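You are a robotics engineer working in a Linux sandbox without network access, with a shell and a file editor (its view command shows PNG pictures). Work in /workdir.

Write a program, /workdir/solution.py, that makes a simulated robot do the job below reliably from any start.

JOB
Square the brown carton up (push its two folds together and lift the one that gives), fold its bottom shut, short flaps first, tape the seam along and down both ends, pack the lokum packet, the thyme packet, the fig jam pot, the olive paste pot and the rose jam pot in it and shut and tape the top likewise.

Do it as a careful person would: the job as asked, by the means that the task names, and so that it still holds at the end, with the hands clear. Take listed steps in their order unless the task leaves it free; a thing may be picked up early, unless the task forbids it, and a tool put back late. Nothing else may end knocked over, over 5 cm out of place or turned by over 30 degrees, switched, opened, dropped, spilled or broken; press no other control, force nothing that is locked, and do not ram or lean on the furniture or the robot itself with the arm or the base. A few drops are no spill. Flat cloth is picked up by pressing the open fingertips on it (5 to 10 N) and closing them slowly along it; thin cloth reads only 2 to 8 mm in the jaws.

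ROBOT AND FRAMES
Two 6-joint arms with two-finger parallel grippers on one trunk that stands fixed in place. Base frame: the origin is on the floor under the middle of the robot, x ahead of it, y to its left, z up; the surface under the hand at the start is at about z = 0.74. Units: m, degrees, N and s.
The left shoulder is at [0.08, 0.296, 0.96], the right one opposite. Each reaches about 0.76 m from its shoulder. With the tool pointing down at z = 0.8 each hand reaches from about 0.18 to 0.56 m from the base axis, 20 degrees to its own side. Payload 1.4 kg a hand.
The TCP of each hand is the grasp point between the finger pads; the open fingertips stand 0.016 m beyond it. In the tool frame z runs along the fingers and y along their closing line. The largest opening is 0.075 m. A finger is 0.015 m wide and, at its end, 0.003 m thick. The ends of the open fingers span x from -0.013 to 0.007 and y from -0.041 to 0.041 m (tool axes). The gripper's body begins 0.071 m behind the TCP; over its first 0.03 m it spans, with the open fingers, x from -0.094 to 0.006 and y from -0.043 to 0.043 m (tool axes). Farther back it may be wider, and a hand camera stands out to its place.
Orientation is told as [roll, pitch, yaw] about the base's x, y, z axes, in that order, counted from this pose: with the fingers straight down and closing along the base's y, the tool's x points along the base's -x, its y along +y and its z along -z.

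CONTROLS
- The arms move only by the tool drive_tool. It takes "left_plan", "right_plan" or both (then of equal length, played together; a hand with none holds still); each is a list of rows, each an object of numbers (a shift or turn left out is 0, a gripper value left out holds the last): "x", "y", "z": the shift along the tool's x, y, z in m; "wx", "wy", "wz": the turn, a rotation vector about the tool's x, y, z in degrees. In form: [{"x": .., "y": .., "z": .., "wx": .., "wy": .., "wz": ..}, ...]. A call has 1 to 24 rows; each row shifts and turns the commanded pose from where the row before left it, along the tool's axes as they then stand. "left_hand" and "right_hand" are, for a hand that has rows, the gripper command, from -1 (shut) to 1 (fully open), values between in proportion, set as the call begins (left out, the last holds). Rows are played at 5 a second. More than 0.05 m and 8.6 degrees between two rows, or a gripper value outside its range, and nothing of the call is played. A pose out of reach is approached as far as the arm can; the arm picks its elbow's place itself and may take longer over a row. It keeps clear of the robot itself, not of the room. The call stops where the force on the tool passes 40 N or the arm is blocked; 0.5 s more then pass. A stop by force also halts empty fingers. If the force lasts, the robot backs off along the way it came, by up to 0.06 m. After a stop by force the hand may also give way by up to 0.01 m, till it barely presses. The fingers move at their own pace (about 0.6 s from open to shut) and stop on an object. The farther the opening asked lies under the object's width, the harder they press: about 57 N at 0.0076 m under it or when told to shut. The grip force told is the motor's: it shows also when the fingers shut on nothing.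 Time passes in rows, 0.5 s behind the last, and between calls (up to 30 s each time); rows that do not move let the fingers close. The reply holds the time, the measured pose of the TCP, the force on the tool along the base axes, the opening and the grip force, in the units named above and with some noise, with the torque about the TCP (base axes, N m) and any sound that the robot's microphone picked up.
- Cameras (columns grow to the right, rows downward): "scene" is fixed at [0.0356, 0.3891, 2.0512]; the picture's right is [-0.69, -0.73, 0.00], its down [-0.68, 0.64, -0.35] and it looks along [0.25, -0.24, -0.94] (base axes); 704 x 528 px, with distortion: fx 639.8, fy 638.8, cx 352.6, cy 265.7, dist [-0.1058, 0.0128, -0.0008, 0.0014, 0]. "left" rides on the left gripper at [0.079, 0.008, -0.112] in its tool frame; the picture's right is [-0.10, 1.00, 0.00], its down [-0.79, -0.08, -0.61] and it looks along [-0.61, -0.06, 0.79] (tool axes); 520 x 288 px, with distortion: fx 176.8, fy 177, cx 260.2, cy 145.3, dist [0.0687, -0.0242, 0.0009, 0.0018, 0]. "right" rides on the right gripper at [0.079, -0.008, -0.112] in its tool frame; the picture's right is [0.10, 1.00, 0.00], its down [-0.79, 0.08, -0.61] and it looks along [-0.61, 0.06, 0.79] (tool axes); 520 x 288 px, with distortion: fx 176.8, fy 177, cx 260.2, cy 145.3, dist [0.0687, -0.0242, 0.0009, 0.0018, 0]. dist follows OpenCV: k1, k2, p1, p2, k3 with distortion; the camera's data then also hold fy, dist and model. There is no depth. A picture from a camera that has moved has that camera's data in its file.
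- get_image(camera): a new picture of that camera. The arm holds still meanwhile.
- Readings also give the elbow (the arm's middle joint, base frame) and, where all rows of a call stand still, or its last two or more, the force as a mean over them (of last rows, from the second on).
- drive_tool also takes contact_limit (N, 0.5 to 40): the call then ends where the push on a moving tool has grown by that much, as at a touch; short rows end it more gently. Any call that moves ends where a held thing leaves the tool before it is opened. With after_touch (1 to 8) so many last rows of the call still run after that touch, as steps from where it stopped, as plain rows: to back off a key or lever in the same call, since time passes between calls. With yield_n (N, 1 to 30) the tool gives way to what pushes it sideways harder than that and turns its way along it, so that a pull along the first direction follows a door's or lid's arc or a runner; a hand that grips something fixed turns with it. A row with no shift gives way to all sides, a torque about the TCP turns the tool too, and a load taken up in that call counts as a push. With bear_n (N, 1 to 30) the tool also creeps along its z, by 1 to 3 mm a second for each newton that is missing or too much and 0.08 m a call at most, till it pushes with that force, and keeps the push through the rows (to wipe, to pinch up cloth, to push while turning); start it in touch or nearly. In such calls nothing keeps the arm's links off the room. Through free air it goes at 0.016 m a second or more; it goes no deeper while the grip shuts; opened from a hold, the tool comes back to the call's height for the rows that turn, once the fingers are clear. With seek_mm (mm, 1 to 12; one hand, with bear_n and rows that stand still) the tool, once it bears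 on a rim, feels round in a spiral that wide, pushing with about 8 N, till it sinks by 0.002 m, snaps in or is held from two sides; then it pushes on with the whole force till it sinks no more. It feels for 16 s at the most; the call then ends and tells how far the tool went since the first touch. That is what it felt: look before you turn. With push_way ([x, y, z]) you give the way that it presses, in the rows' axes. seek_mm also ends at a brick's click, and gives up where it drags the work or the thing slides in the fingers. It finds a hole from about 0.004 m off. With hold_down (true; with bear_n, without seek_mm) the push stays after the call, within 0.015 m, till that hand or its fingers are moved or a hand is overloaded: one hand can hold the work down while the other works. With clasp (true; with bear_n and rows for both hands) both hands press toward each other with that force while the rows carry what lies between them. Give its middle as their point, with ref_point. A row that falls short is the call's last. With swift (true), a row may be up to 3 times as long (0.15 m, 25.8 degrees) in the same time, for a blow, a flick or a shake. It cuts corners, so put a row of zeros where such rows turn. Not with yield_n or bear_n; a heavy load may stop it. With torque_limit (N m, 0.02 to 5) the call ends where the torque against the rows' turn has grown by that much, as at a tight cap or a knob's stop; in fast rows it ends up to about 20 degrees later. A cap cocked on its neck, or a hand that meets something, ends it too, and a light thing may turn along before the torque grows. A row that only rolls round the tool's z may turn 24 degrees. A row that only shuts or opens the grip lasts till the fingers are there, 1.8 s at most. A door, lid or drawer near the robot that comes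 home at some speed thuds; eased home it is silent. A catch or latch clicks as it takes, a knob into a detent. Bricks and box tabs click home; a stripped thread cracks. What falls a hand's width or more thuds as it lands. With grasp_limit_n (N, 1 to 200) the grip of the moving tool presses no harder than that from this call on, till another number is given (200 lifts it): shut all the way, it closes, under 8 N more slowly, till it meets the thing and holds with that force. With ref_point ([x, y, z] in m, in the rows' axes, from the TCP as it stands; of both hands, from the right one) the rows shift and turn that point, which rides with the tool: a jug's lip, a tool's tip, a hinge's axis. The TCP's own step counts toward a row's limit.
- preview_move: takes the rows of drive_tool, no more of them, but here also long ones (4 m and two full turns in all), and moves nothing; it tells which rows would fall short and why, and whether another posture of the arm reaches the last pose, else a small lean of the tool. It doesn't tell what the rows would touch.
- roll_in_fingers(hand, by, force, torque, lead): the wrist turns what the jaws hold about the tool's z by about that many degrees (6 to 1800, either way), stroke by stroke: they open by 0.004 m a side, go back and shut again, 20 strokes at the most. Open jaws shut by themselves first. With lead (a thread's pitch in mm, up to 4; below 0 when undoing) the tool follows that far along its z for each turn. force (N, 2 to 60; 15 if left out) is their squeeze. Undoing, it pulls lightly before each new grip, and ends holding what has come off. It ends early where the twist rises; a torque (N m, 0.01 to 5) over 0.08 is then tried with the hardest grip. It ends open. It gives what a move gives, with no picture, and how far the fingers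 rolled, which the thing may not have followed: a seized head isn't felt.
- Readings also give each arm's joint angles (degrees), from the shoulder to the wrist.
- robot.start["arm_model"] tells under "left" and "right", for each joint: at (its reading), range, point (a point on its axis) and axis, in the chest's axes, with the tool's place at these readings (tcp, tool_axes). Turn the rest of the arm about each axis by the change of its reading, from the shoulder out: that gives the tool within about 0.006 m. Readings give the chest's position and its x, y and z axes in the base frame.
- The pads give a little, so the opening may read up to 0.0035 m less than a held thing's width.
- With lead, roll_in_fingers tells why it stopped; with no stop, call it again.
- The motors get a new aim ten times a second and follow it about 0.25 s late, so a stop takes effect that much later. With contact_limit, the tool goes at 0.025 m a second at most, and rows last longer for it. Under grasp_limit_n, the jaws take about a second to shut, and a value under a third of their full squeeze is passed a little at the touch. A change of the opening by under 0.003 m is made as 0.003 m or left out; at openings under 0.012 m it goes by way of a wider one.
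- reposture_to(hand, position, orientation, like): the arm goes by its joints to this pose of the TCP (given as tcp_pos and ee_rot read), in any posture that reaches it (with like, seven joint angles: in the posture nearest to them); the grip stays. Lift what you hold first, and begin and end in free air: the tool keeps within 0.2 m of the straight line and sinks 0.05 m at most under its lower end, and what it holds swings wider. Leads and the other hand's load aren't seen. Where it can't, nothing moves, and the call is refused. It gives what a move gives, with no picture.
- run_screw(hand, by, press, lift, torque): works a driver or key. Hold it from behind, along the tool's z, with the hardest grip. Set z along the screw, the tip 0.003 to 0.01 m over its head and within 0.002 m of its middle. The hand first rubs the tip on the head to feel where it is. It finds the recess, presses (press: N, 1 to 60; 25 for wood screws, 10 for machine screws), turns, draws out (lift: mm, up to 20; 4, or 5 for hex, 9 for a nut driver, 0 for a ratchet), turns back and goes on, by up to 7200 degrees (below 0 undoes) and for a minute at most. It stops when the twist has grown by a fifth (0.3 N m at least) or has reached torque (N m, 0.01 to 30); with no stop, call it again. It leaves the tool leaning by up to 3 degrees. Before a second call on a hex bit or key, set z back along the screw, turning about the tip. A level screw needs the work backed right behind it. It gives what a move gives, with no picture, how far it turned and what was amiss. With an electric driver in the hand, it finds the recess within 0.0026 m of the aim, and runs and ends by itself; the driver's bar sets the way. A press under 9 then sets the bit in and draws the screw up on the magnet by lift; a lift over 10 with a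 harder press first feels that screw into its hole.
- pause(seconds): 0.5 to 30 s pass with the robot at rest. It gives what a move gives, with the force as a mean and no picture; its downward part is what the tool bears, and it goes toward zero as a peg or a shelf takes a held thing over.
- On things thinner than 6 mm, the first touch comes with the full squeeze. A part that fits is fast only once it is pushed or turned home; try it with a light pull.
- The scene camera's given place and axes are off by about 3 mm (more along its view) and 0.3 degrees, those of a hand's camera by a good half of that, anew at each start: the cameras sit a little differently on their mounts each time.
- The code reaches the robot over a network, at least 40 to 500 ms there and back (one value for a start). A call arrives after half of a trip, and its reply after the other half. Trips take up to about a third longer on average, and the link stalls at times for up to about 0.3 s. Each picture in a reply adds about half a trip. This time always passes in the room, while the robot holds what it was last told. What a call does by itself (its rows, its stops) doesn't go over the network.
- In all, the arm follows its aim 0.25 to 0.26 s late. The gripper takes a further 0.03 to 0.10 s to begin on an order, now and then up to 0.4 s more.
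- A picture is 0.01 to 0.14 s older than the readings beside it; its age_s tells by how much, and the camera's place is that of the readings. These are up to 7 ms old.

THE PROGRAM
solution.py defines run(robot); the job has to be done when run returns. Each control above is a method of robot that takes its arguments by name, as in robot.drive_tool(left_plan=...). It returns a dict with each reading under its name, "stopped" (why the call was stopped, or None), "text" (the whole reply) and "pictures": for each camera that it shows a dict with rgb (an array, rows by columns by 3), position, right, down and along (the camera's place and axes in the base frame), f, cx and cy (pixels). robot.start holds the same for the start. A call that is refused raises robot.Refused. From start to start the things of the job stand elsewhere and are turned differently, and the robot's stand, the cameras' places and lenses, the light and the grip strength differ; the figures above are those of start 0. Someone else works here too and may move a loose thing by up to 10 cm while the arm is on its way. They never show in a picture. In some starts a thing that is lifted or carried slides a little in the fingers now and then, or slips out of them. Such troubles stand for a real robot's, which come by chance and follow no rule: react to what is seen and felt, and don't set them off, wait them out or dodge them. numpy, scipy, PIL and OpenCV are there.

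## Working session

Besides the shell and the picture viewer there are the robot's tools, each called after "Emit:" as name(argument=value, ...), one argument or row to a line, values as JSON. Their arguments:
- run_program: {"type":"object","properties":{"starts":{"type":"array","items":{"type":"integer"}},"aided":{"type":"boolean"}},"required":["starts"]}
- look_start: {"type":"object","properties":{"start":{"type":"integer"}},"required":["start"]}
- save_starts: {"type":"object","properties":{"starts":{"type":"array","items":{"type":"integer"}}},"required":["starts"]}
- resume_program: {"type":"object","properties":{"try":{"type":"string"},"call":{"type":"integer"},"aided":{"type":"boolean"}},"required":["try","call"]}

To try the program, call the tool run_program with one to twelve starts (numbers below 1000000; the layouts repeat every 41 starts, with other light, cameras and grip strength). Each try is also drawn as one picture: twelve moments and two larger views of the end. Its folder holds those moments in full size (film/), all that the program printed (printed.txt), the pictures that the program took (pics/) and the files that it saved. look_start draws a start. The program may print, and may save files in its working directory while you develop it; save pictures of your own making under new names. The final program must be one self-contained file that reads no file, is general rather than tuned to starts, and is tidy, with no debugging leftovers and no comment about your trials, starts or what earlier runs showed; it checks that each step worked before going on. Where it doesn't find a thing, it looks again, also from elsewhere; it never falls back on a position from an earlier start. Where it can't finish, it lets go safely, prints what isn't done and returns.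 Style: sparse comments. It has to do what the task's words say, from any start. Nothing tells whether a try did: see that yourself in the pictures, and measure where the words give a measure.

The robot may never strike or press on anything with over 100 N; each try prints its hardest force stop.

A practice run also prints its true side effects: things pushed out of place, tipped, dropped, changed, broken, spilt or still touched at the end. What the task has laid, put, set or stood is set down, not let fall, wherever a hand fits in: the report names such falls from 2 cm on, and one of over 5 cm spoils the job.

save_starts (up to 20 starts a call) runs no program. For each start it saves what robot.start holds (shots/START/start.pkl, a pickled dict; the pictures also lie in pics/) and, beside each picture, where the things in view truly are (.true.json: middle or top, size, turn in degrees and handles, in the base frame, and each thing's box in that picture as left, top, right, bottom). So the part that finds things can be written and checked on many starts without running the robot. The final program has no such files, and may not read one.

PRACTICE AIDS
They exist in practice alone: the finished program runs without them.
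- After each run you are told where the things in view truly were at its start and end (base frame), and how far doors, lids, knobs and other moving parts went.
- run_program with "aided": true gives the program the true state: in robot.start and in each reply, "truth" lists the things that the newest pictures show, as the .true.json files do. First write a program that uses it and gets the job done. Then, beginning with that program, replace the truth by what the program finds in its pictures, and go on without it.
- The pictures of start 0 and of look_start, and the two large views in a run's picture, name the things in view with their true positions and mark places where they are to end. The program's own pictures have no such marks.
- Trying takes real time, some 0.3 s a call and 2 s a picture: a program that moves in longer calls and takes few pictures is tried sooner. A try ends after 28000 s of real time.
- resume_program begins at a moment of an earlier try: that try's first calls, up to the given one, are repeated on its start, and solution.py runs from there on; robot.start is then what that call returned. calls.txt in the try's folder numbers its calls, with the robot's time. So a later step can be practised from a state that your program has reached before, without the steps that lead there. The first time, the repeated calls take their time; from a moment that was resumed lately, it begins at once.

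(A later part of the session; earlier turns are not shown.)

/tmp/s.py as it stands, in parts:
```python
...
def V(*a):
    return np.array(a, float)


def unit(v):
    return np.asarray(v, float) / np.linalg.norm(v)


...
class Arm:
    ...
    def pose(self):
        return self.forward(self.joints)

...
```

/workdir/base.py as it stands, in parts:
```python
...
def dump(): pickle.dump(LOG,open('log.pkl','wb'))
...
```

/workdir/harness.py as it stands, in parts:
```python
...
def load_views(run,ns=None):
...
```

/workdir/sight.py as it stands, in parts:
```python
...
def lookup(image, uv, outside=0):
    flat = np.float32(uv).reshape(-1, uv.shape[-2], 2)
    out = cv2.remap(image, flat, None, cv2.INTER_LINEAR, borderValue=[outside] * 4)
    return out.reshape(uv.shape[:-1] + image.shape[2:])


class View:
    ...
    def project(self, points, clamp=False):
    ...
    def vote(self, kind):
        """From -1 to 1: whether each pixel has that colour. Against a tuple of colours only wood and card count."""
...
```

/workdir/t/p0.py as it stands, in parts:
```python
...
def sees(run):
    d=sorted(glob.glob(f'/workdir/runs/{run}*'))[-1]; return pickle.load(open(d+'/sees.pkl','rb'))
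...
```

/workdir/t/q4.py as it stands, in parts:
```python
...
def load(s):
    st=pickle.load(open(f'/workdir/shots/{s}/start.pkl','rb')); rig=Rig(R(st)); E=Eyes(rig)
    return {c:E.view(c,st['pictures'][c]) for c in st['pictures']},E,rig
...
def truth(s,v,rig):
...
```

```bash
cd /workdir && cat sight.py
```

```text
from plan import *

# ---------------------------------------------------------------- pictures

CORNERS = np.array([[a, b, c] for a in (-1, 1) for b in (-1, 1) for c in (-1, 1)], float)


def tones(rgb):
    """Brightness, redness and yellowness."""
    r, g, b = np.moveaxis(np.log(rgb + np.float32(3)), -1, 0)
    return np.stack([(r + g + b) / 3, r - b, g - (r + b) / 2], -1)


def over(x, level, soft):
    return np.clip(0.5 + (x - level) / (2 * soft), 0, 1)


def under(x, level, soft):
    return 1 - over(x, level, soft)


def card_colour(light, red, yellow):
    doubt = np.maximum(over(red, 0.4, 0.1), under(light, -1.1, 0.2))
    return 0.5 * doubt + (1 - doubt) * over(red, -0.2, 0.06) * over(yellow, 0.035, 0.025) * under(yellow, 0.22, 0.04)


# Each takes brightness, redness and yellowness, counted from those of the table.
COLOURS = {
    'card': card_colour,
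    'wood': lambda light, red, yellow: over(red, -0.3, 0.06) * under(red, 0.22, 0.06) * under(abs(yellow), 0.04, 0.02),
    'pale': lambda light, red, yellow: over(light, 0.3, 0.15) * under(red, -0.2, 0.06) * under(abs(yellow - 0.04), 0.08, 0.03),
    'white': lambda light, red, yellow: over(light, 0.66, 0.12) * under(red, -0.35, 0.05) * under(abs(yellow - 0.015), 0.04, 0.02),
    'purple': lambda light, red, yellow: under(yellow, -0.22, 0.12) * under(red, -0.25, 0.15),
    'yellow': lambda light, red, yellow: over(yellow - 0.3 * red, 0.15, 0.04) * over(red, 0.1, 0.2),
    'green': lambda light, red, yellow: over(yellow, 0.17, 0.08) * under(red - yellow, -0.5, 0.1),
    'amber': lambda light, red, yellow: over(yellow, 0.11, 0.04) * under(yellow - 0.3 * red, 0.15, 0.03) * over(red, 0.02, 0.1),
    'warm': lambda light, red, yellow: over(red, 0.19, 0.08),
    'pink': lambda light, red, yellow: under(yellow, -0.14, 0.06) * over(red, -0.3, 0.1),
    'fig': lambda light, red, yellow: over(red, 0.19, 0.08) * under(yellow, 0.09, 0.03),
    'olive': lambda light, red, yellow: over(yellow, 0.17, 0.06) * under(red - yellow, -0.15, 0.06),
    'red': lambda light, red, yellow: under(yellow, -0.18, 0.1) * over(red, 0.1, 0.15),
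}
LABELLED = ('purple', 'yellow', 'green')


def lookup(image, uv, outside=0):
    flat = np.float32(uv).reshape(-1, uv.shape[-2], 2)
    out = cv2.remap(image, flat, None, cv2.INTER_LINEAR, borderValue=[outside] * 4)
    return out.reshape(uv.shape[:-1] + image.shape[2:])


class View:
    """A picture with its camera's true pose; `free` is 0 where the robot hides the room."""

    def __init__(self, camera, picture, pose, balls, wood):
        self.camera, self.pose, self.rgb, self.wood = camera, pose, picture['rgb'], wood
        self.f = V(picture['f'], picture.get('fy', picture['f']))
        self.centre = V(picture['cx'], picture['cy'])
        self.lens = np.array(picture.get('dist', np.zeros(5)), float)
        self.matrix = np.array([[self.f[0], 0, self.centre[0]], [0, self.f[1], self.centre[1]], [0, 0, 1]])
        self.tone = tones(cv2.GaussianBlur(self.rgb.astype(np.float32), (0, 0), 0.7))
        self.robot = np.zeros(self.rgb.shape[:2], np.uint8)
        for ball in balls:
            ray = ball[:3] - pose.p
            if np.linalg.norm(ray) > 1.5 * ball[3] + 0.012 and ray @ pose.R[:, 2] > 0.02:
                across = axes(ray, x=V(0.36, 0.48, 0.8))[:, :2] * (1.15 * ball[3] + 0.006 + 0.012 * np.linalg.norm(ray))
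                rim = self.project(ball[:3] + np.array([across @ V(cosd(a), sind(a)) for a in range(0, 360, 30)]), True)
                cv2.fillConvexPoly(self.robot, np.int32(rim), 1)
        self.refresh()

    def refresh(self):
        """Works out anew what depends on the wood's tone."""
        redness = cv2.GaussianBlur(self.tone[..., 1], (0, 0), 1) - self.wood[self.camera][1]
        grey = ndi.binary_opening(redness < -0.26) | (self.tone[..., 0] < 2.6)
        self.free = np.float32(~ndi.binary_dilation((self.robot > 0) & grey, iterations=3))
        self.free[[0, 1, -2, -1]] = self.free[:, [0, 1, -2, -1]] = 0
        self.kept = {}

    def project(self, points, clamp=False):
        local = (points - self.pose.p) @ self.pose.R
        xy = local[..., :2] / np.maximum(local[..., 2:], 1e-3)
        r2 = (xy ** 2).sum(-1, keepdims=True)
        k1, k2, p1, p2, k3 = self.lens
        near = np.minimum(r2, 3.0)
        bent = xy * (1 + near * (k1 + near * (k2 + near * k3)))
        bent = bent + (r2 < 3) * (2 * xy * (xy @ V(p2, p1))[..., None] + near * V(p2, p1))
        uv = np.clip(bent * self.f + self.centre, -4000, 4000)
        return uv if clamp else np.where(local[..., 2:] > 0.02, uv, -99)

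    def rays(self, uv):
        flat = cv2.undistortPointsIter(np.float64(uv).reshape(-1, 1, 2), self.matrix, self.lens, None, None, (3, 30, 1e-9))
        local = np.column_stack([flat.reshape(-1, 2), np.ones(len(flat))])
        return local / np.linalg.norm(local, axis=1, keepdims=True)

    def vote(self, kind):
        """From -1 to 1: whether each pixel has that colour. Against a tuple of colours only wood and card count."""
        if kind not in self.kept and isinstance(kind, tuple):
            self.kept[kind] = np.max([*map(self.vote, kind), -np.maximum(self.vote('wood'), self.vote('card')).clip(0)], 0)
        elif kind not in self.kept:
            tone = self.tone - self.wood[self.camera]
            if kind in ('card', 'wood'):
                tone[..., 2] = cv2.GaussianBlur(tone[..., 2], (0, 0), 1.2)
            vote = np.float32(COLOURS[kind](*np.moveaxis(tone, -1, 0)) * 2 - 1) * self.free
            if kind in LABELLED:
                for blob in cv2.findContours(np.uint8(vote > 0.3), cv2.RETR_EXTERNAL, cv2.CHAIN_APPROX_SIMPLE)[0]:
                    if len(blob) > 6:
                        cv2.fillConvexPoly(vote, cv2.convexHull(blob), 1)
            self.kept[kind] = vote
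        return self.kept[kind]

    def slopes(self):
        if 'slopes' not in self.kept:
            grain = V(0.02, 0.025, 0.02) + V(0.3, 0.6, 0.6) * np.exp(-self.tone[..., :1])
            self.kept['slopes'] = [np.float32(cv2.Sobel(self.tone, -1, *d, scale=1 / 8) / grain) for d in ((1, 0), (0, 1))]
        return self.kept['slopes']

    def contrast(self, uv, normal, offsets):
        """How strong an edge of that normal is, at each offset from each place: 0 to 1."""
        along = normal[:, ::-1] * V(-1, 1)
        grid = (uv[:, None, None] + offsets[:, None, None] * normal[:, None, None]
                + np.linspace(-3.5, 3.5, 5)[:, None] * along[:, None, None]).reshape(len(uv), -1, 2)
        across, down = (lookup(s, grid).reshape(len(uv), -1, 5, 3).mean(2) for s in self.slopes())
        power = ((across * normal[:, :1, None] + down * normal[:, 1:, None]) ** 2).sum(-1)
        aside = ((across * along[:, :1, None] + down * along[:, 1:, None]) ** 2).sum(-1)
        free = lookup(self.free, uv[:, None] + offsets[:, None] * normal[:, None])
        return np.sqrt(power) * free * power / (power + 3 * aside + 1e-6)


# ---------------------------------------------------------------- fitting models of boxes to edges

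class Boxes:
    def __init__(self, boxes):
        boxes = list(boxes)
        self.p = np.array([pose.p for pose, _ in boxes])
        self.R = np.array([pose.R for pose, _ in boxes])
        self.half = np.array([half for _, half in boxes])

    def place(self, index, local):
        return self.p[index] + np.einsum('nij,nj->ni', self.R[index], local * self.half[index])

    def corners(self):
        return self.p[:, None] + np.einsum('bij,bcj->bci', self.R, CORNERS * self.half[:, None])

    def hide(self, eye, points):
        start = np.einsum('bi,bij->bj', eye - self.p, self.R)
        way = np.einsum('ni,bij->nbj', points - eye, self.R) + 1e-12
        reach = np.abs((self.half - 0.0003) / way)
        enter, leave = (-start / way - reach).max(2), (-start / way + reach).min(2)
        return ((enter < leave) & (enter < 0.998) & (leave > 0)).any(1)

    def contours(self, eye, step=0.009):
        """Points on the contours: the box, the place in it and the edge's direction in it."""
        facing = np.einsum('bi,bij->bj', eye - self.p, self.R) / self.half
        found = []
        for b, half in enumerate(self.half):
            for axis in np.flatnonzero(half > step / 2):
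                i, j = (axis + 1) % 3, (axis + 2) % 3
                count = int(2 * half[axis] / step)
                for s, t in ((-1, -1), (-1, 1), (1, -1), (1, 1)):
                    if (s * facing[b, i] > 1) != (t * facing[b, j] > 1):
                        part = np.zeros((count, 7))
                        part[:, [0, 1 + i, 1 + j, 4 + axis]] = b, s, t, 1
                        part[:, 1 + axis] = (2 * np.arange(count) + 1) / count - 1
                        found.append(part)
        return np.vstack(found)

    def outline(self, view):
        """The points on the contours that the view shows, with their pixels and normals there."""
        found = self.contours(view.pose.p)
        index, local = found[:, 0].astype(int), found[:, 1:4]
        points = self.place(index, local)
        uv = view.project(points)
        along = view.project(points + 0.002 * np.einsum('nij,nj->ni', self.R[index], found[:, 4:])) - uv
        size = np.linalg.norm(along, axis=1)
        keep = (lookup(view.free, uv[None])[0] > 0.99) & (size > 0.2) & (size < 20)
        keep[keep] = ~self.hide(view.pose.p, points[keep])
        return index[keep], local[keep], uv[keep], along[keep, ::-1] * V(-1, 1) / size[keep, None]


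class Drum(Boxes):
    """The cylinder in one box."""

    def contours(self, eye):
        x, y, z = (eye - self.p[0]) @ self.R[0] / self.half[0]
        rims = [[0, cosd(a), sind(a), end, -sind(a), cosd(a), 0] for a, end in product(range(0, 360, 15), (-1, 1))
                if (x * cosd(a) + y * sind(a) > 1) != (end * z > 1)]
        sides = heading((x, y)) + V(-1, 1) * np.degrees(np.arccos(1 / np.hypot(x, y))) if np.hypot(x, y) > 1 else []
        return np.array(rims + [[0, cosd(a), sind(a), t, 0, 0, 1] for a in sides for t in np.linspace(-0.7, 0.7, 5)])

    def hide(self, eye, points):
        return np.zeros(len(points), bool)


def edge_terms(view, model, blur):
    """Contour points, how each one's shift shows in the picture, how far off an edge is seen, and the trust in that."""
    index, local, uv, normal = model.outline(view)
    if len(uv) < 5:
        return None
    pixels = max(0.8, blur * view.f[0] / np.linalg.norm(model.p.mean(0) - view.pose.p))
    offsets = np.arange(-2.5 * pixels - 1.5, 2.5 * pixels + 1.6, 0.5)
    strength = view.contrast(uv, normal, offsets)
    before, here, after = strength[:, :-2], strength[:, 1:-1], strength[:, 2:]
    peak = (here > before) & (here >= after)
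    place = offsets[1:-1] + 0.25 * (before - after) / np.minimum(before + after - 2 * here, -1e-6) * peak
    weight = peak * here ** 2.5 / (here ** 2 + 1) * np.exp(-0.5 * (place / pixels) ** 2)
    total = weight.sum(1)
    trust = total / (total + 0.3)
    scale = np.sqrt(trust) / (2 * pixels)
    points = model.place(index, local)
    slope = np.column_stack([((view.project(points + 1e-4 * e) - uv) * normal).sum(1) / 1e-4 for e in np.eye(3)])
    return index, local, slope * scale[:, None], (weight * place).sum(1) / (total + 1e-9) * scale, trust


def trusts(views, model, blur):
    """For each point of the contours in sight, how surely an edge lies there."""
    return np.array([trust for view in views if (terms := edge_terms(view, model, blur)) for trust in terms[4]])


def fit_edges(views, build, x, spread, blurs=(0.005, 0.004, 0.003, 0.002, 0.0015, 0.001, 0.001), shape=Boxes):
    """Refines the parameters x of the boxes build(x)."""
    prior, x = np.array(x, float), np.array(x, float)
    for blur in blurs:
        model = shape(build(x))
        nudged = [shape(build(x + 0.01 * step)) for step in np.diag(spread)]
        H, pull = np.eye(len(x)), (prior - x) / spread
        for index, local, slope, offset, _ in filter(None, (edge_terms(view, model, blur) for view in views)):
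            points = model.place(index, local)
            J = 100 * np.column_stack([((other.place(index, local) - points) * slope).sum(1) for other in nudged])
            H, pull = H + J.T @ J, pull + J.T @ offset
        x += spread * np.linalg.solve(H, pull) * (1.4 if blur > 0.001 else 1)
    return x


# ---------------------------------------------------------------- fitting coloured shapes

def ring(centre, radius, *heights):
    a = np.arange(0, 360, 20)
    return np.vstack([np.column_stack([radius * cosd(a), radius * sind(a), 0 * a + z]) for z in heights]) + centre


def overlap(views, parts):
    """The votes inside the parts' outlines, and the pixels seen there. A part is a colour and its convex lumps."""
    votes = seen = 0
    for view in views:
        ordered = sorted(parts, key=lambda part: -np.linalg.norm(np.mean(part[1], axis=(0, 1)) - view.pose.p))
        hulls = [(k, uv) for k, (_, lumps) in enumerate(ordered, 1) for uv in view.project(np.array(lumps)) if (uv != -99).all()]
        if not hulls:
            continue
        corners = np.vstack([uv for _, uv in hulls])
        low, high = np.int32(np.maximum(corners.min(0), 0)), np.int32(np.minimum(corners.max(0) + 2, view.free.shape[::-1]))
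        if (high > low).all():
            mask, window = np.zeros((high - low)[::-1], np.uint8), np.s_[low[1]:high[1], low[0]:high[0]]
            for k, uv in hulls:
                cv2.fillConvexPoly(mask, cv2.convexHull(np.int32(16 * (uv - low))), k, shift=4)
            votes += sum(cv2.sumElems(view.vote(kind)[window] * (mask == k))[0] for k, (kind, _) in enumerate(ordered, 1))
            seen += cv2.sumElems(view.free[window] * (mask > 0))[0]
    return votes, seen


def climb(score, x, step, halvings=4):
    x, step = np.array(x, float), np.array(step, float)
    best = score(x)
    for _ in range(halvings + 1):
        for _ in range(15):
            before = best
            for move in np.vstack([np.diag(step), -np.diag(step)]):
                while (new := score(x + move)) > best:
                    x, best = x + move, new
            if best == before:
                break
        step = step / 2
    return x, best


CELL = 0.004
GRID = np.stack(np.meshgrid(np.arange(0.05, 1.05, CELL), np.arange(-0.95, 0.85, CELL), [0.0], indexing='ij'), -1)[:, :, 0]


def chart(views, kind, height, screen=None, where=None):
    """The votes for a colour over the table, as seen at that height, and where it is asked for, past a screen of boxes."""
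    points = GRID + (TABLE + height) * Z
    votes, weights = 0, 1e-4
    for view in views:
        uv, way = view.project(points), view.pose.p - points
        far = np.linalg.norm(way, axis=-1)
        weight = (np.maximum(way[..., 2], 0) / far) ** 2 * np.minimum(view.f[0] / far / 500, 1) ** 2
        if screen:
            weight[where] *= ~screen.hide(view.pose.p, points[where])
        votes, weights = votes + weight * lookup(view.vote(kind), uv), weights + weight * lookup(view.free, uv)
    return np.float32(votes / (weights + 0.01))


def search(layers, yaws, allowed=1):
    """Where flat patterns fit their charts best. A layer is a chart and a function from x, y to weights; allowed tells how likely each place is."""
    x, y = np.meshgrid(*[np.arange(-62, 63) * CELL] * 2, indexing='ij')
    best = (-np.inf,)
    for yaw in yaws:
        total = 0
        for votes, pattern in layers:
            kernel = np.float32(pattern(x * cosd(yaw) + y * sind(yaw), y * cosd(yaw) - x * sind(yaw)))
            total = total + cv2.filter2D(votes, -1, kernel / np.abs(kernel).sum(), borderType=cv2.BORDER_CONSTANT)
        total = np.where(allowed, allowed * total / len(layers), -2)
        cell = np.unravel_index(total.argmax(), total.shape)
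        best = max(best, (total[cell], *GRID[cell][:2], yaw))
    return V(*best[1:]), best[0]


def patch(x, y, half_x, half_y, rim=0.0):
    """1 inside a rectangle, and as much in all below 0 on a rim round it."""
    inside = (abs(x) < half_x) & (abs(y) < half_y)
    around = (abs(x) < half_x + rim) & (abs(y) < half_y + rim) & ~inside
    return inside / inside.sum() - around / max(around.sum(), 1)


def spot(x, y, radius, rim):
    inside, around = np.hypot(x, y) < radius, abs(np.hypot(x, y) - radius - rim / 2) < rim / 2
    return inside / inside.sum() - around / around.sum()
```

```bash
cd /workdir && cat eyes.py; cat harness.py
```

```text
from sight import *

# ---------------------------------------------------------------- the cameras, and finding the arms' errors

SCENE_SPREAD = V(0.3, 0.3, 0.3, 0.003, 0.003, 0.004)


def given_pose(picture):
    R = np.column_stack([picture['right'], picture['down'], picture['along']])
    return Pose(picture['position'], Rotation.from_matrix(R).as_matrix())


class Eyes:
    def __init__(self, rig):
        self.rig = rig
        pictures = rig.robot.start['pictures']
        self.mounts = {hand: arm.said.inv() @ given_pose(pictures[hand]) for hand, arm in rig.arms.items()}
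        self.scene, self.scene_errors = given_pose(pictures['scene']), np.zeros(6)
        self.wood = {camera: V(4.1, 0.55, -0.02) for camera in pictures}

    def mount(self, hand):
        errors = self.rig.arms[hand].errors
        return self.mounts[hand] @ Pose(errors[14:], turn(errors[11:14]))

    def place(self, camera, joints):
        if camera == 'scene':
            return self.scene @ Pose(self.scene_errors[3:], turn(self.scene_errors[:3]))
        arm = self.rig.arms[camera]
        return arm.forward(joints + arm.errors[:6]) @ self.mount(camera)

    def view(self, camera, picture=None):
        picture = picture or self.rig.robot.get_image(camera=camera)['pictures'][camera]
        arms = self.rig.arms
        joints = None if camera == 'scene' else arms[camera].joints - arms[camera].errors[:6]
        balls = np.vstack([arm_balls(arm, arm.joints, hand_balls(arm.width)) for arm in arms.values()])
        view = View(camera, picture, self.place(camera, joints), balls, self.wood)
        view.joints = joints
        return view

    def learn_wood(self, views):
        """The table's tone in each camera's colour cast. It is told from the card's by being darker and less yellow."""
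        def like(centre):
            return (abs(tone - centre) < (0.55, 0.13, 0.03)).all(1)

        points = (GRID[70:150:2, 100:350:2] + TABLE * Z).reshape(1, -1, 3)
        casts = np.array(list(product([4.1], np.arange(0.3, 1.3, 0.05), np.arange(-0.1, 0.08, 0.01))))
        for camera in self.wood:
            tone = np.vstack([lookup(view.tone, uv)[lookup(view.robot, uv, 1) == 0]
                              for view in views if view.camera == camera for uv in [view.project(points)]])
            wood = max(casts, key=lambda cast: like(cast).sum() + 0.7 * like(cast + V(0.33, 0.02, 0.07)).sum())
            for _ in range(3):
                if like(wood).sum() > 100:
                    self.wood[camera] = wood = np.median(tone[like(wood)], axis=0)
        for view in views:
            view.refresh()

    def set_errors(self, x, views):
        self.rig.left.calibrate(x[:17])
        self.rig.right.calibrate(x[17:34])
        self.scene_errors = x[34:40]
        for view in views:
            view.pose = self.place(view.camera, view.joints)

    def calibrate(self, views, matches, widths, flat=None):
        """Makes the views agree on the room's features and, if given, on the flat carton's edges."""
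        spread = np.r_[ARM_SPREAD, ARM_SPREAD, SCENE_SPREAD, 0.02, 0.02, 5]
        x = np.r_[self.rig.left.errors, self.rig.right.errors, self.scene_errors, np.zeros(3)]
        first, second, rays_a, rays_b = matches
        for width in widths:
            poses, moves = [view.pose for view in views], np.zeros((len(views), 6, len(x)))
            for k, step in enumerate(np.diag(spread)[:40]):
                self.set_errors(x + 0.01 * step, views)
                for n, (view, pose) in enumerate(zip(views, poses)):
                    spin = view.pose.R @ pose.R.T
                    moves[n, :, k] = 100 * np.r_[spin[2, 1], spin[0, 2], spin[1, 0], view.pose.p - pose.p]
            self.set_errors(x, views)
            R, p = np.array([pose.R for pose in poses]), np.array([pose.p for pose in poses])
            a, b = np.einsum('nij,nj->ni', R[first], rays_a), np.einsum('nij,nj->ni', R[second], rays_b)
            t = p[second] - p[first]
            ta, tb, ab = np.cross(t, a), np.cross(t, b), np.cross(a, b)
            size = np.sqrt((ta ** 2 + tb ** 2).sum(1, keepdims=True)) + 1e-9
            miss = (ab * t).sum(1, keepdims=True) / size
            shift = ab - miss / size * (np.cross(a, ta) + np.cross(b, tb))
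            on_a = np.hstack([np.cross(a, -tb - miss / size * np.cross(ta, t)), -shift]) / size
            on_b = np.hstack([np.cross(b, ta - miss / size * np.cross(tb, t)), shift]) / size
            weight = (np.linalg.norm(t, axis=1, keepdims=True) > 0.03) / (1 + (miss / width) ** 2) / max(0.008, width)
            J = [weight * (np.einsum('ni,nik->nk', on_a, moves[first]) + np.einsum('ni,nik->nk', on_b, moves[second]))]
            want = [-(weight * miss)[:, 0]]
            if flat is not None:
                model = Boxes(flat_carton(flat + x[40:]).plates())
                for n, view in enumerate(views):
                    if terms := edge_terms(view, model, width / 3):
                        points, slope = model.place(*terms[:2]), terms[2]
                        rows = -np.hstack([np.cross(points - view.pose.p, slope), slope]) @ moves[n]
                        spin = np.radians(np.cross(points - model.p.mean(0), slope)[:, 2])
                        rows[:, 40:] = np.column_stack([slope[:, :2], spin]) * spread[40:]
                        J, want = J + [rows], want + [terms[3]]
            J, want = np.vstack(J), np.concatenate(want)
            x = x + spread * np.linalg.solve(J.T @ J + np.eye(len(x)), J.T @ want - x / spread)
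            self.set_errors(x, views)
        return np.mean(np.abs(miss) < 0.006)


def match_features(views):
    sift = cv2.SIFT_create(contrastThreshold=0.015, enable_precise_upscale=True)
    found, matches = [], []
    for view in views:
        keys, marks = sift.detectAndCompute(cv2.cvtColor(view.rgb, cv2.COLOR_RGB2GRAY), np.uint8(view.free))
        found.append((view.rays([key.pt for key in keys]), np.sqrt(marks / marks.sum(1, keepdims=True))) if len(keys) > 9 else None)
    for i, j in zip(*np.triu_indices(len(views), 1)):
        if found[i] and found[j]:
            likeness = found[i][1] @ found[j][1].T
            best, top = likeness.argmax(1), np.partition(likeness, -2, axis=1)[:, -2:]
            sure = np.flatnonzero((likeness.argmax(0)[best] == np.arange(len(best))) & (1 - top[:, 1] < 0.55 * (1 - top[:, 0])))
            if len(sure) >= 6:
                matches += [(i, j, found[i][0][k], found[j][0][best[k]]) for k in sure]
    return [np.array(column) for column in zip(*matches)]


def flat_carton(x):
    return Carton('lying', [*x, 2, 0, 0, 0, 0])


def find_flat(views):
    """x, y and yaw of the flat carton, or None."""
    x, score = search([(chart(views, 'card', 0.008), lambda u, v: patch(u, v, 0.12, 0.17, 0.02))], range(0, 180, 5))
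    if score < 0.3:
        return None
    x = climb(lambda x: overlap(views, [('card', [on_table(*x) @ (CORNERS * V(0.12, 0.17, 0.004) + 0.004 * Z)])])[0], x, (0.004, 0.004, 2), 2)[0]

    def slots(x):
        lines = on_table(*x) @ np.array([[[s * u, v + 0.03, 0.01] for s in (-1, 1) for u in np.linspace(0.06, 0.11, 8)]
                                        for v in np.linspace(-0.012, 0.012, 17)])
        depth = [np.nanmean(np.where(lookup(view.free, uv) > 0.99, lookup(view.tone, uv)[..., 0], np.nan), axis=1)
                 for view in views for uv in [view.project(lines)] if (lookup(view.free, uv) > 0.99).mean(1).min() > 0.3]
        return sum(np.median(light) - light.min() for light in depth)

    x = max(x, x - V(0, 0, 180), key=slots)
    return fit_edges(views, lambda x: flat_carton(x).plates(), x, V(0.01, 0.01, 3))
import sys, resource, pickle, glob, time, traceback, re, os
from steps import *
np.set_printoptions(precision=3,suppress=True,linewidth=200)
class Tap:
    """counts calls, logs stops and sounds, keeps the truth"""
    def __init__(s,r): s.r=r; s.n=0; s.start=r.start; s.Refused=r.Refused; s.truth={}; s.t=0; s.note(r.start)
    def note(s,out):
        s.t=out.get('time',s.t)
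        for t in out.get('truth',[]): s.truth[t['name']]=dict(t,n=s.n)
    def __getattr__(s,k):
        if k.startswith('__'): raise AttributeError(k)
        f=getattr(s.r,k)
        def g(**a):
            try: out=f(**a)
            except s.Refused as e: log('REFUSED',k,str(e)[:200]); raise
            s.n+=1; s.note(out)
            if s.__dict__.get('job') and k=='drive_tool':
                for h in s.job.taken: log('  w',h[0],out[h+'_gripper_width'],out[h+'_grip_force'],mm(out[h+'_tcp_pos']),len(a.get(h+'_plan',[])))
            if out.get('stopped'): log('  STOP',out['stopped'][:130])
            ex=[l for l in out.get('text','').split('\n') if l and not l.startswith(('time','left_','right_','chest','left joints','right joints','truth','stopped','stops so','picture','scene','left:','right:'))]
            if ex and k!='get_image': log('  TXT',' | '.join(ex)[:200],*([sys.modules['devjob'].cmd_gap(s.job)] if 'other arm' in ex[0] and s.__dict__.get('job') else []))
            return out
        return g
TAP=[None]
def log(*a):
    with open('log.txt','a') as f: print(f'#{TAP[0].n}',*a,file=f)
def mm(v): return np.round(np.asarray(v)*1000).astype(int).tolist()
def xyw(x): return None if x is None else '(%.0f %.0f %.1f)'%tuple(np.asarray(x)*V(1000,1000,1))
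SHOTS=[]; SEES=[]; VIEWS=[]
_view=Eyes.view
def view(self,camera,picture=None):
    v=_view(self,camera,picture); tap=TAP[0]
    if tap:
        if len(VIEWS)<40: VIEWS.append(v)
        v.n=tap.n; SHOTS.append(dict(n=tap.n,camera=camera,pose=v.pose,joints=v.joints,wood=dict(self.wood),f=v.f,centre=v.centre,lens=v.lens,
            balls=np.vstack([arm_balls(a,a.joints,hand_balls(a.width)) for a in self.rig.arms.values()]),truth={k:t for k,t in tap.truth.items() if t['n']==tap.n}))
    return v
Eyes.view=view
def load_views(run,ns=None):
    d=sorted(glob.glob(f'/workdir/runs/{run}*'))[0]; out=[]
    S=pickle.load(open(d+'/shots.pkl','rb')); F=sorted(glob.glob(d+'/pics/*.png'),key=lambda f:int(os.path.basename(f).split('_')[0]))[-len(S):]
    for s,f in zip(S,F):
        assert s['camera'] in f,(s['n'],f)
        if ns is not None and s['n'] not in ns: continue
        rgb=cv2.imread(f)[...,::-1].copy()
        v=View(s['camera'],dict(rgb=rgb,f=s['f'][0],fy=s['f'][1],cx=s['centre'][0],cy=s['centre'][1],dist=s['lens']),s['pose'],s['balls'],s['wood']); v.joints,v.n,v.truth=s['joints'],s['n'],s['truth']; out.append(v)
    return out
def checkpoint(job,name):
    tap=job.robot; job.robot=job.rig.robot=None; reply,job.rig.reply=job.rig.reply,None; lk,job.lookouts=job.lookouts,None
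    pickle.dump((job,tap.n,tap.truth),open(f'state_{name}.pkl','wb')); job.robot=job.rig.robot=tap; job.rig.reply=reply; job.lookouts=lk
    log(f'== {name} t={tap.t:.0f} cpu={time.process_time():.0f} real={time.time()-T0:.0f} rss={resource.getrusage(0).ru_maxrss//1024}')
def restore(run,name):
    return pickle.load(open(sorted(glob.glob(f'/workdir/runs/{run}*'))[0]+f'/state_{name}.pkl','rb'))
T0=time.time()
def begin(robot,cls,resume=None):
    tap=TAP[0]=Tap(robot)
    if not resume: return cls(tap)
    job,tap.n,tap.truth=restore(*resume); job.__class__=cls; job.robot=job.rig.robot=tap; job.rig.reply=robot.start
    job.lookouts={hand:lookouts(hand,job.eyes.mounts[hand]) for hand in SIDE}
    return job
def finish(): pickle.dump(SHOTS,open('shots.pkl','wb')); pickle.dump(SEES,open('sees.pkl','wb'))
def guarded(f):
    try: f()
    except Exception as e: log('EXC',traceback.format_exc()[-900:]); print('EXC',repr(e)[:100])
    finish()
```

```bash
cd /workdir && grep -n "find_good\|find_thing\|spot_fallen\|def locate\|def look_for" *.py | grep -v "^solution\|^old" && sed -n '/def locate/,/^    def [a-z_]*(.*$/p' table.py work.py steps.py | head -80; cat t/q6.py
```

```text
devjob.py:98:    def locate(s,name,hand,*a,**k):
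devjob.py:139:    def locate(s,*a,**k): pass
dry.py:49:Dry.check_tape=lambda s:s.carton.flaps['front']>75; Dry.find_goods=lambda *a:[]
room.py:91:def find_good(views, name, allowed):
room.py:130:def spot_fallen(views, name, allowed, screen):
room.py:159:def find_thing(views, name, allowed):
room.py:160:    return find_good(views, name, allowed) if name in GOODS else (find_tray if name == 'tray' else find_gun)(views, allowed)
steps.py:717:            self.find_goods(self.places['tray'], self.on_tray())
table.py:50:        self.ground = chart(views + self.find_goods(self.places['lokum packet'], GOODS, views), 'wood', 0)
table.py:56:    def find_goods(self, middle, names, views=()):
work.py:274:    def locate(self, name, hand, views=None, middle=None, radius=0.14):
work.py:282:        place = self.seek(name, hand, lambda views: find_thing(views, name, allowed), last, views)
work.py:287:    def look_for(self, name):
work.py:300:            x = spot_fallen(views + self.views('scene'), name, allowed & self.table_near(self.places[name], radius), screen)
    def locate(self, name, hand, views=None, middle=None, radius=0.14):
        """Finds a thing near its last place or near the middle given. A good is most likely right there, or on the tray."""
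        last = self.places[name] if middle is None else middle
        allowed = self.table_near(last, radius)
        if name in GOODS and 'tray' in self.places:
            allowed = np.maximum(allowed, 1.35 * (near(last, 0.035) if middle is None else covered(self.places['tray'], TRAY - 0.012)))
            for other in GOODS.keys() & self.places.keys() - {name}:
                allowed[near(self.places[other], 0.028)] *= 0.6
        place = self.seek(name, hand, lambda views: find_thing(views, name, allowed), last, views)
        if name in self.places and name != 'tape gun':
            place[2] += 180 * round((self.places[name][2] - place[2]) / 180)
        self.places[name] = place

    def look_for(self, name):
import sys; sys.path.insert(0,'/workdir'); sys.path.insert(0,'/workdir/t')
from harness import *
import room, multiprocessing as mp
from p1 import isbad, cs
class E0: pass
def one(r):
    run=os.path.basename(r); S=pickle.load(open(r+'/shots.pkl','rb')); out=[]
    if S[0]['n']>20: return out
    E=E0(); E.wood={c:V(4.1,.55,-.02) for c in ('scene','left','right')}; views=load_views(run,[s['n'] for s in S[:27]])
    for v in views: v.wood=E.wood
    Eyes.learn_wood(E,views); old=S[-1]['wood']; shift=max(abs(E.wood[c]-old[c])[1] for c in old)
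    if shift<.025: return out
    for s in pickle.load(open(r+'/sees.pkl','rb'))[::3]:
        if not s['true']: continue
        views=load_views(run,s['ns']); t=Carton(*s['true']); res=[]
        for wood in (old,E.wood):
            for v in views: v.wood=wood; v.refresh()
            c=room.find_carton(views,[Carton(*s['pred'])]+[Carton(*o) for o in s['or_else']],s['loose'])
            res.append((c is None or isbad(c,t),np.nan if c is None else 1000*np.hypot(*(c.place-t.place)[:2])))
        out.append((run,'carton',*res))
    for k,s in enumerate(S):
        if k>27 and s['camera']!='scene' and S[k-1]['camera']=='scene' and k%3==0:
            for name,key in (('tray','cream gift tray'),('tape gun','red tape gun'),*((g,g) for g in GOODS)):
                t=s['truth'].get(key)
                if t and 'centre' in t and t['centre'][2]<.772 and not t.get('tilt') and np.linalg.norm(s['pose'].p-t['centre'])<.3:
                    views=load_views(run,[s['n']-1,s['n']]); res=[]
                    for wood in (old,E.wood):
                        for v in views: v.wood=wood; v.refresh()
                        x=room.find_thing(views,name,room.near(V(*t['centre']),.14)); e=np.nan if x is None else 1000*np.hypot(*(x[:2]-t['centre'][:2])); res.append((not e<15,e))
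                    out.append((run,name,*res))
    return out
if __name__=='__main__':
    cv2.setNumThreads(1)
    with mp.Pool(2) as P: R=sum(P.map(one,[r for r in sorted(glob.glob('/workdir/runs/08[3-7]*')) if os.path.exists(r+'/sees.pkl')],1),[])
    print(sorted({r[0] for r in R}))
    for name in sorted({r[1] for r in R}):
        Q=[r for r in R if r[1]==name]; print(name,len(Q),'bad old/new',[sum(r[k][0] for r in Q) for k in (2,3)],'err',[round(np.nanmedian([r[k][1] for r in Q]),1) for k in (2,3)],[r[0] for r in Q if r[3][0] and not r[2][0]])
```

```bash
cd /workdir && cat > t/r1.py <<'EOF'
import sys; sys.path.insert(0,'/workdir')
from harness import *
vs=load_views('098_start6015',list(range(565,600)))
for v in vs:
    t=v.truth.get('rose jam pot')
    print(v.n,v.camera,v.wood[v.camera], t and t.get('top',t.get('middle')))
print(vs[0].truth.keys())
for v in vs:
    t=v.truth.get('rose jam pot')
    if not t: continue
    print(t); break
EOF
python t/r1.py
```

```text
566 left [3.706 0.775 0.024] None
569 left [3.706 0.775 0.024] None
570 scene [3.839 0.669 0.009] None
571 left [3.706 0.775 0.024] None
574 scene [3.839 0.669 0.009] None
575 left [3.706 0.775 0.024] None
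577 scene [3.839 0.669 0.009] None
578 left [3.706 0.775 0.024] None
580 scene [3.839 0.669 0.009] None
581 left [3.706 0.775 0.024] None
588 scene [3.839 0.669 0.009] None
589 left [3.706 0.775 0.024] None
590 right [ 3.905  0.6   -0.016] None
598 scene [3.839 0.669 0.009] None
599 left [3.706 0.775 0.024] None
dict_keys(['brown carton', 'lokum packet', 'brown carton inside', 'thyme packet', 'fig jam pot', 'olive paste pot', 'rose jam pot', 'brown carton left bottom flap', 'brown carton front bottom flap', 'brown carton left wall', 'brown carton back bottom flap', 'brown carton left top flap', 'brown carton back wall', 'brown carton front top flap', 'brown carton back top flap', 'brown carton right bottom flap'])
{'name': 'rose jam pot', 'centre': [0.364, 0.248, 0.765], 'size': [0.046, 0.046, 0.043], 'yaw': 150.0, 'tilt': 0, 'foot_top_z': [0.744, 0.787], 'n': 566}
```

```bash
cd /workdir && sed -n 255,335p work.py; sed -n 1,75p table.py; cat > t/r1.py <<'EOF'
import sys; sys.path.insert(0,'/workdir')
from harness import *
vs=load_views('098_start6015',[574,575,577,578,580,581])
rows=[]
for v in vs:
    t=v.truth.get('rose jam pot'); 
    tr=v.truth.get('cream gift tray')
    print(v.n,v.camera,t and t['centre'],tr and tr['centre'])
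    c=V(*t['centre'])
    for nm,p in (('lid',c+V(0.012,0,.022)),('lid',c+V(0,0,.022)),('tray',V(*tr['centre'])*V(1,1,0)+V(0,0,.745) if tr else None),('tray2',c+V(0,-.05,-.02)),('wood',c+V(0,.15,-.024))):
        if p is None: continue
        uv=v.project(p[None]); print('  ',nm,uv, (lookup(v.tone,uv[None])[0,0]-v.wood[v.camera]), lookup(v.rgb,uv[None])[0,0])
    uv=np.int32(v.project(c[None])[0]); r=60 if v.camera=='scene' else 110
    def cut(im):
        im=cv2.copyMakeBorder(im,r,r,r,r,cv2.BORDER_CONSTANT); return cv2.resize(im[uv[1]:uv[1]+2*r,uv[0]:uv[0]+2*r],(260,260))
    g=lambda k:np.uint8(np.repeat((v.vote(k)[...,None]+1)*127,3,-1))
    rows.append(np.vstack([cut(v.rgb[...,::-1].copy()),cut(g('white')),cut(g('pink'))]))
cv2.imwrite('v/a.png',np.hstack(rows))
EOF
python t/r1.py
```

```text
        for arm in self.arms.values():
            arm.rebase()
        return views

    def seek(self, what, hand, finder, middle, views=None):
        """What the finder makes of the views; where that is nothing, of wider ones from other places."""
        views = views or self.views('scene', hand)
        for radius in (0.1, 0.14, 0.18, None):
            found = finder(views)
            if found is not None:
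                return found
            if radius is None:
                raise Trouble(f'the {what} is not to be seen')
            self.watch(hand, ring(V(*middle[:2], TABLE), radius, 0.03), 0.25 + radius, [self.camera_place(hand)])
            views = self.views('scene', hand)

    def table_near(self, point, radius):
        return near(point, radius) & (ndi.maximum_filter(self.ground, 7) > 0.3)

    def locate(self, name, hand, views=None, middle=None, radius=0.14):
        """Finds a thing near its last place or near the middle given. A good is most likely right there, or on the tray."""
        last = self.places[name] if middle is None else middle
        allowed = self.table_near(last, radius)
        if name in GOODS and 'tray' in self.places:
            allowed = np.maximum(allowed, 1.35 * (near(last, 0.035) if middle is None else covered(self.places['tray'], TRAY - 0.012)))
            for other in GOODS.keys() & self.places.keys() - {name}:
                allowed[near(self.places[other], 0.028)] *= 0.6
        place = self.seek(name, hand, lambda views: find_thing(views, name, allowed), last, views)
        if name in self.places and name != 'tape gun':
            place[2] += 180 * round((self.places[name][2] - place[2]) / 180)
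        self.places[name] = place

    def look_for(self, name):
        """Finds a good that may have fallen, however it lies: first from afar, then close by from two sides."""
        def look(middle, radius, before):
            self.watch('left', ring(V(*middle[:2], TABLE), radius, 0.025), 0.19 + radius, before, screen=screen)
            before.append(self.camera_place('left'))
            return self.views('left')

        others = {other: place for other, place in self.places.items() if other not in (name, 'tray')}
        screen = Boxes(self.carton.plates() + self.things['leaflet'] + [(on_table(*place), BULK[other]) for other, place in others.items()])
        allowed = np.all([~near(place, 0.03) for place in others.values()], 0)
        views, before = look(self.places[name], 0.6 * self.lost[name], []), []
        for radius in self.lost[name] + V(0, 0, 0.05, 0.1, 0.2):
            views += look(self.places[name], 0.6 * radius, before)
            x = spot_fallen(views + self.views('scene'), name, allowed & self.table_near(self.places[name], radius), screen)
            sides = []
            close = [*look(x, 0.04, sides), *look(x, 0.04, sides)]
            lie, place, _, (colour, edges) = find_lie(close, name, x)
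            self.note('lie', name, x, lie, place, (colour, edges))
            if colour > 0.06 and edges > 0.5:
                self.places[name], self.lies[name] = place, lie
                return
            views += close
            allowed &= ~near(x, 0.03)
        raise Trouble(f'the {name} is not to be seen')

    def look_over(self, loose=()):
        """Finds the carton anew, from a good place to look."""
        self.watch('left', np.array([pose.p for pose, _ in self.carton.plates()]), 0.36)
        self.carton = self.seek('carton', 'left', lambda views: find_carton(views, [self.carton, *self.or_else], loose), self.carton.place)
        self.or_else = []

    def see(self, *cameras, loose=()):
        """Finds the carton anew, from where the hands are."""
        found = find_carton(self.views(*cameras), [self.carton, *self.or_else], loose)
        if found is None:
            raise Trouble('the carton is not as expected')
        self.carton, self.or_else = found, []
from work import *

# ---------------------------------------------------------------- setting the table in order

ROLLER = V(0.142, -0.057, 0)
GUN_BALLS = np.array([[x, -0.023, 0, 0.019] for x in np.linspace(-0.14, -0.02, 6)]
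                     + [[0.037 + 0.03 * cosd(a), 0.003 + 0.03 * sind(a), 0, 0.034] for a in range(0, 360, 60)]
                     + [[0.13, -0.047, -0.012, 0.022], [0.13, -0.047, 0.012, 0.022], [0.1, -0.04, 0, 0.03]])
HOLD = V(-0.003, 0, 0.006)
FLAT, FLAT_SPOTS = (0.122, 0.172), list(product((0, -0.04, 0.04), (0, -0.05, 0.05)))


def gun_grip(along, lean, flip, tilt=0):
    """The tool in the gun's axes; with a flip of 1 its camera faces the roller."""
    return tip_at(V(along, -0.023, -0.018), rx(tilt) @ axes(V(sind(lean), 0, -cosd(lean)), x=flip * X))


TAPING_GRIP = gun_grip(-0.045, 15, 1)


def carried(place, start, goal):
    """Where a place gets to on a thing that goes from start to goal."""
    return place_of(on_table(*goal) @ on_table(*start).inv() @ on_table(*place))


def good_grips(name, place):
    """The ways to take a good, as azimuth and lean; a packet's azimuth counts from its length."""
    radial = heading(place[:2] - V(0.06, 0.3))
    return list(product(radial + np.arange(-105, 106, 15) if GOODS[name][2] else (0, 180), range(0, 36, 5)))


def good_grip(name, place, azimuth, lean):
    """Packets are taken beyond their middle, so that the hand stays clear of the carton's near wall."""
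    _, half, is_round = GOODS[name]
    azimuth += place[2] * (not is_round)
    point = good_pose(name, place).p + (half[2] - 0.011) * Z + 0.018 * (not is_round) * rz(azimuth)[:, 0]
    return tip_at(point, leaning(azimuth, lean), HOLD)


class Tidier(Worker):
    def look_round(self):
        views = self.survey()
        self.front = find_front(views)
        leaflet = self.seek('leaflet', 'right', lambda views: find_leaflet(views, self.front), V(self.front + 0.42, -0.15), views)
        self.things['unknown'][1:], self.things['leaflet'] = [], leaflet_boxes(leaflet)
        self.rear = leaflet[0] + (leaflet[1] + 0.08) * np.tan(np.radians(leaflet[2]))
        self.carton = flat_carton(self.seek('carton', 'right', find_flat, V(self.front + 0.2, -0.2), views))
        self.locate('tape gun', 'right', views, V(self.front + 0.25, -0.55), 0.27)
        self.locate('lokum packet', 'left', views, V(self.front + 0.28, 0.2), 0.36)
        self.ground = chart(views + self.find_goods(self.places['lokum packet'], GOODS, views), 'wood', 0)
        for place, half in [(self.carton.place, V(0.12, 0.17)), *((place, BULK[name]) for name, place in self.places.items())]:
            self.ground[covered(place, half + 0.012)] = 1
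        del self.things['unknown']
        self.plan_spots()

    def find_goods(self, middle, names, views=()):
        """Finds the tray and these goods on it. Gives the new views that this took."""
        close = []
        for _ in range(2):
            self.watch('left', ring(V(*middle[:2], TABLE), 0.15, 0.03), 0.36, [view.pose.p for view in close])
            close += self.views('left')
        close += self.views('scene')
        self.locate('tray', 'left', [*views, *close], middle, 0.12)
        for name in names:
            self.locate(name, 'left', close, self.places['tray'], 0.13)
        return close

    def on_tray(self):
        frame = on_table(*self.places['tray']).inv()
        return [name for name in GOODS if name in self.places and (abs(frame @ V(*self.places[name][:2], TABLE)) < TRAY).all()]

    def plan_spots(self):
        self.flat_spot = V(min(self.rear - 0.125, max(0.44, self.front + 0.155)), -0.09, 0)
        self.fold_spot = V(max(self.front + 0.09, 0.41), -0.12, 0)
        x, y, *turns = (np.interp(self.rear, (0.51, 0.55, 0.6), values) for values in (
574 scene [0.364, 0.248, 0.765] [0.44, 0.249, 0.746]
   lid [[262.29  200.817]] [ 1.039 -0.461  0.023] [143 133 116]
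   lid [[257.969 204.23 ]] [ 1.002 -0.456  0.023] [142 132 115]
   tray [[286.973 191.657]] [ 1.07  -0.386  0.052] [150 139 112]
   tray2 [[275.447 227.804]] [-0.422  0.098 -0.001] [42 27 18]
   wood [[220.898 170.534]] [ 1.154 -0.587 -0.017] [152 145 141]
575 left [0.364, 0.248, 0.765] [0.44, 0.249, 0.746]
   lid [[250.804 116.963]] [ 1.171 -0.506  0.018] [147 133 111]
   lid [[239.949 117.408]] [ 0.936 -0.473  0.022] [106  95  76]
   tray [[302.151  83.981]] [ 1.132 -0.438  0.019] [144 127 102]
   tray2 [[241.623 110.687]] [ 1.228 -0.538 -0.004] [152 137 119]
   wood [[ 212.554 -159.922]] [-3.706 -0.775 -0.024] [0 0 0]
577 scene [0.364, 0.248, 0.765] [0.44, 0.249, 0.746]
   lid [[262.29  200.817]] [ 1.058 -0.461  0.027] [146 137 119]
   lid [[257.969 204.23 ]] [ 0.985 -0.45   0.022] [140 129 114]
   tray [[286.973 191.657]] [ 1.061 -0.392  0.038] [147 134 111]
   tray2 [[275.447 227.804]] [-0.484  0.172  0.036] [40 26 15]
   wood [[220.898 170.534]] [ 0.741 -0.32  -0.021] [108  88  74]
578 left [0.364, 0.248, 0.765] [0.44, 0.249, 0.746]
   lid [[239.027 146.975]] [ 1.057 -0.513  0.002] [137 123 106]
   lid [[231.238 146.63 ]] [ 0.819 -0.462  0.02 ] [97 86 69]
   tray [[274.853 126.029]] [ 0.987 -0.422  0.027] [125 110  86]
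   tray2 [[226.99  135.971]] [ 1.364 -0.538 -0.036] [177 158 141]
   wood [[255.904  31.719]] [ 0.23  -0.025  0.006] [70 49 31]
580 scene [0.364, 0.248, 0.765] [0.44, 0.249, 0.746]
   lid [[262.29  200.817]] [ 1.025 -0.447  0.023] [142 131 113]
   lid [[257.969 204.23 ]] [ 0.975 -0.449  0.029] [138 129 112]
   tray [[286.973 191.657]] [ 1.063 -0.389  0.043] [150 138 113]
   tray2 [[275.447 227.804]] [-0.462  0.115  0.016] [40 26 16]
   wood [[220.898 170.534]] [ 0.759 -0.32  -0.005] [111  93  76]
581 left [0.364, 0.248, 0.765] [0.44, 0.249, 0.746]
   lid [[241.688 155.657]] [ 1.073 -0.495 -0.005] [137 121 104]
   lid [[234.937 155.448]] [ 0.941 -0.461  0.015] [113 100  81]
   tray [[273.188 136.327]] [ 1.117 -0.437  0.03 ] [141 126 100]
   tray2 [[230.644 144.531]] [ 0.985 -0.187 -0.292] [154  84  82]
   wood [[256.6    70.172]] [ 0.349 -0.044  0.005] [79 55 36]
```

View /workdir/v/a.png

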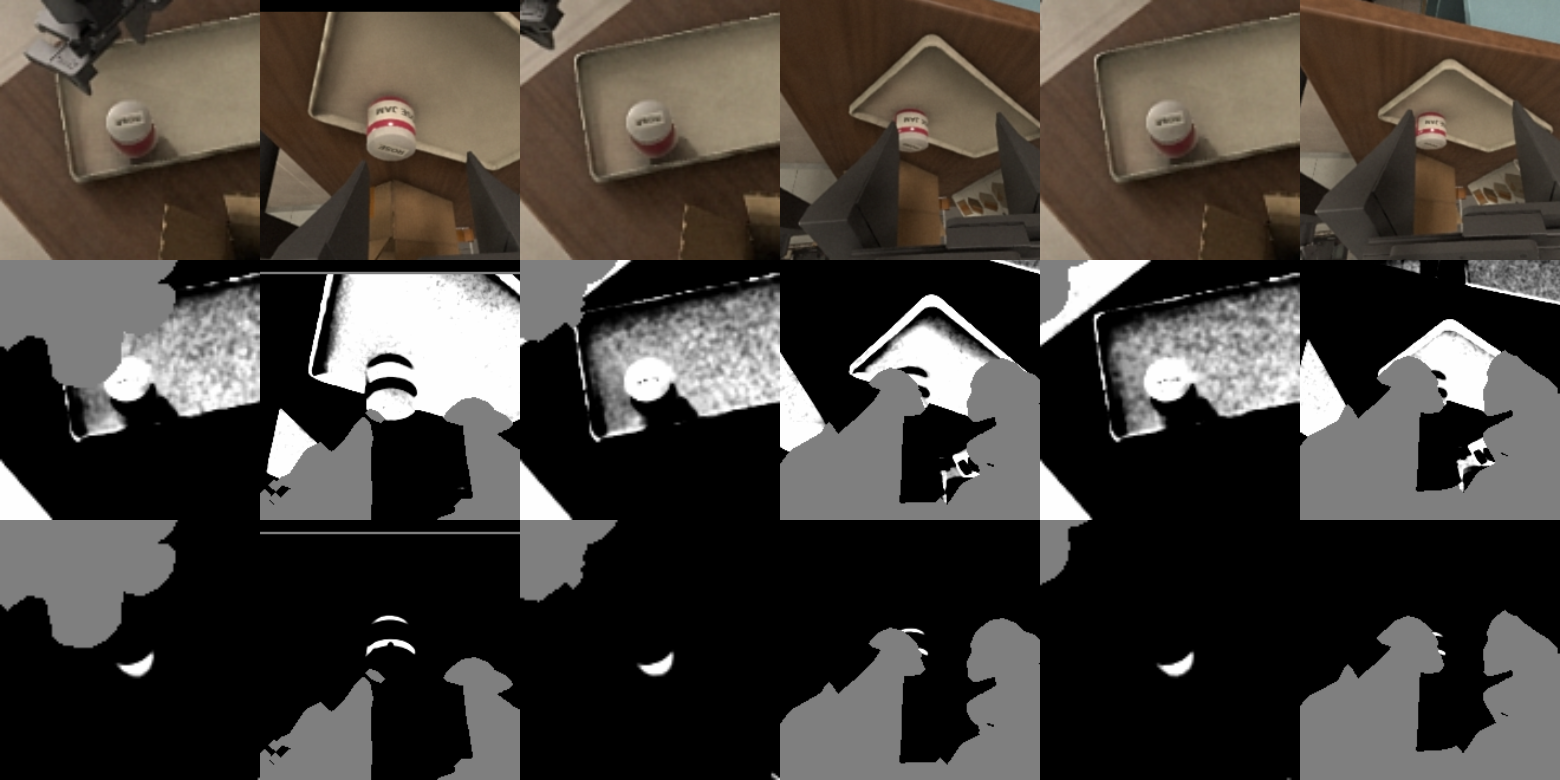

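```bash
cd /workdir && cp room.py old/room_098.py && cat > t/r2.py <<'EOF'
import sys; sys.path.insert(0,'/workdir')
from harness import *
import room, multiprocessing as mp
name='rose jam pot'
def cases(r):
    run=os.path.basename(r); S=pickle.load(open(r+'/shots.pkl','rb')); out=[]
    if S[0]['n']>20: return out
    for k,s in enumerate(S):
        t=s['truth'].get(name)
        if k>20 and s['camera']=='left' and S[k-1]['camera']=='scene' and S[k-1]['n']==s['n']-1 and t and 'centre' in t and t['centre'][2]<.768 and not t.get('tilt') and np.linalg.norm(s['pose'].p-t['centre'])<.24 and t['centre'][1]>.08:
            out.append((run,[s['n']-1,s['n']],t['centre']))
    out=out[-(6 if '6015' in run else 2):]
    for k,s in enumerate(S):
        t=s['truth'].get(name)
        if k>10 and s['camera']=='scene' and S[k-1]['camera']==S[k-2]['camera']=='left' and t and t['centre'][2]<.768 and not t.get('tilt') and s['n']<60:
            out.append((run,[S[k-2]['n'],S[k-1]['n'],s['n']],t['centre'])); break
    return out
if __name__=='__main__':
    C=sum([cases(r) for r in sorted(glob.glob('/workdir/runs/08[3-7]*')+glob.glob('/workdir/runs/098*')) if os.path.exists(r+'/sees.pkl')],[])
    C+=[('098_start6015',[574,575],[0.364, 0.248, 0.765])]
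    print(len(C)); pickle.dump(C,open('t/rose.pkl','wb'))
    prof={}
    for run,ns,c in C[::4]:
        v=load_views(run,ns)[1]
        if v.camera!='left': continue
        d=unit((v.pose.p-V(*c))*V(1,1,0)); zs=np.arange(-.024,.0241,.002)
        P=V(*c)+.0225*d+zs[:,None]*Z
        print(run[:14].ljust(14),''.join('#' if q>0 else '.' for q in lookup(v.vote('pink'),v.project(P)[None])[0]))
EOF
python t/r2.py
```

```text
77
083_start28    ..............###........
083_start30    .............###.........
083_start32    .........................
083_start35    ..................###....
084_start100   ............####.........
084_start32    ........#####............
084_start38    .........................
084_start55    .........................
085_start143   .##..........####........
085_start48    .........................
085_start64    .........................
085_start85    .........................
087_start43    ..#...........###........
087_start47    .........................
087_start56    ...###############.......
087_start62    .........................
098_start5006  ................####.....
098_start6015  ...........####..........
098_start6015  .........................
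098_start6015  .###...........#.........
```

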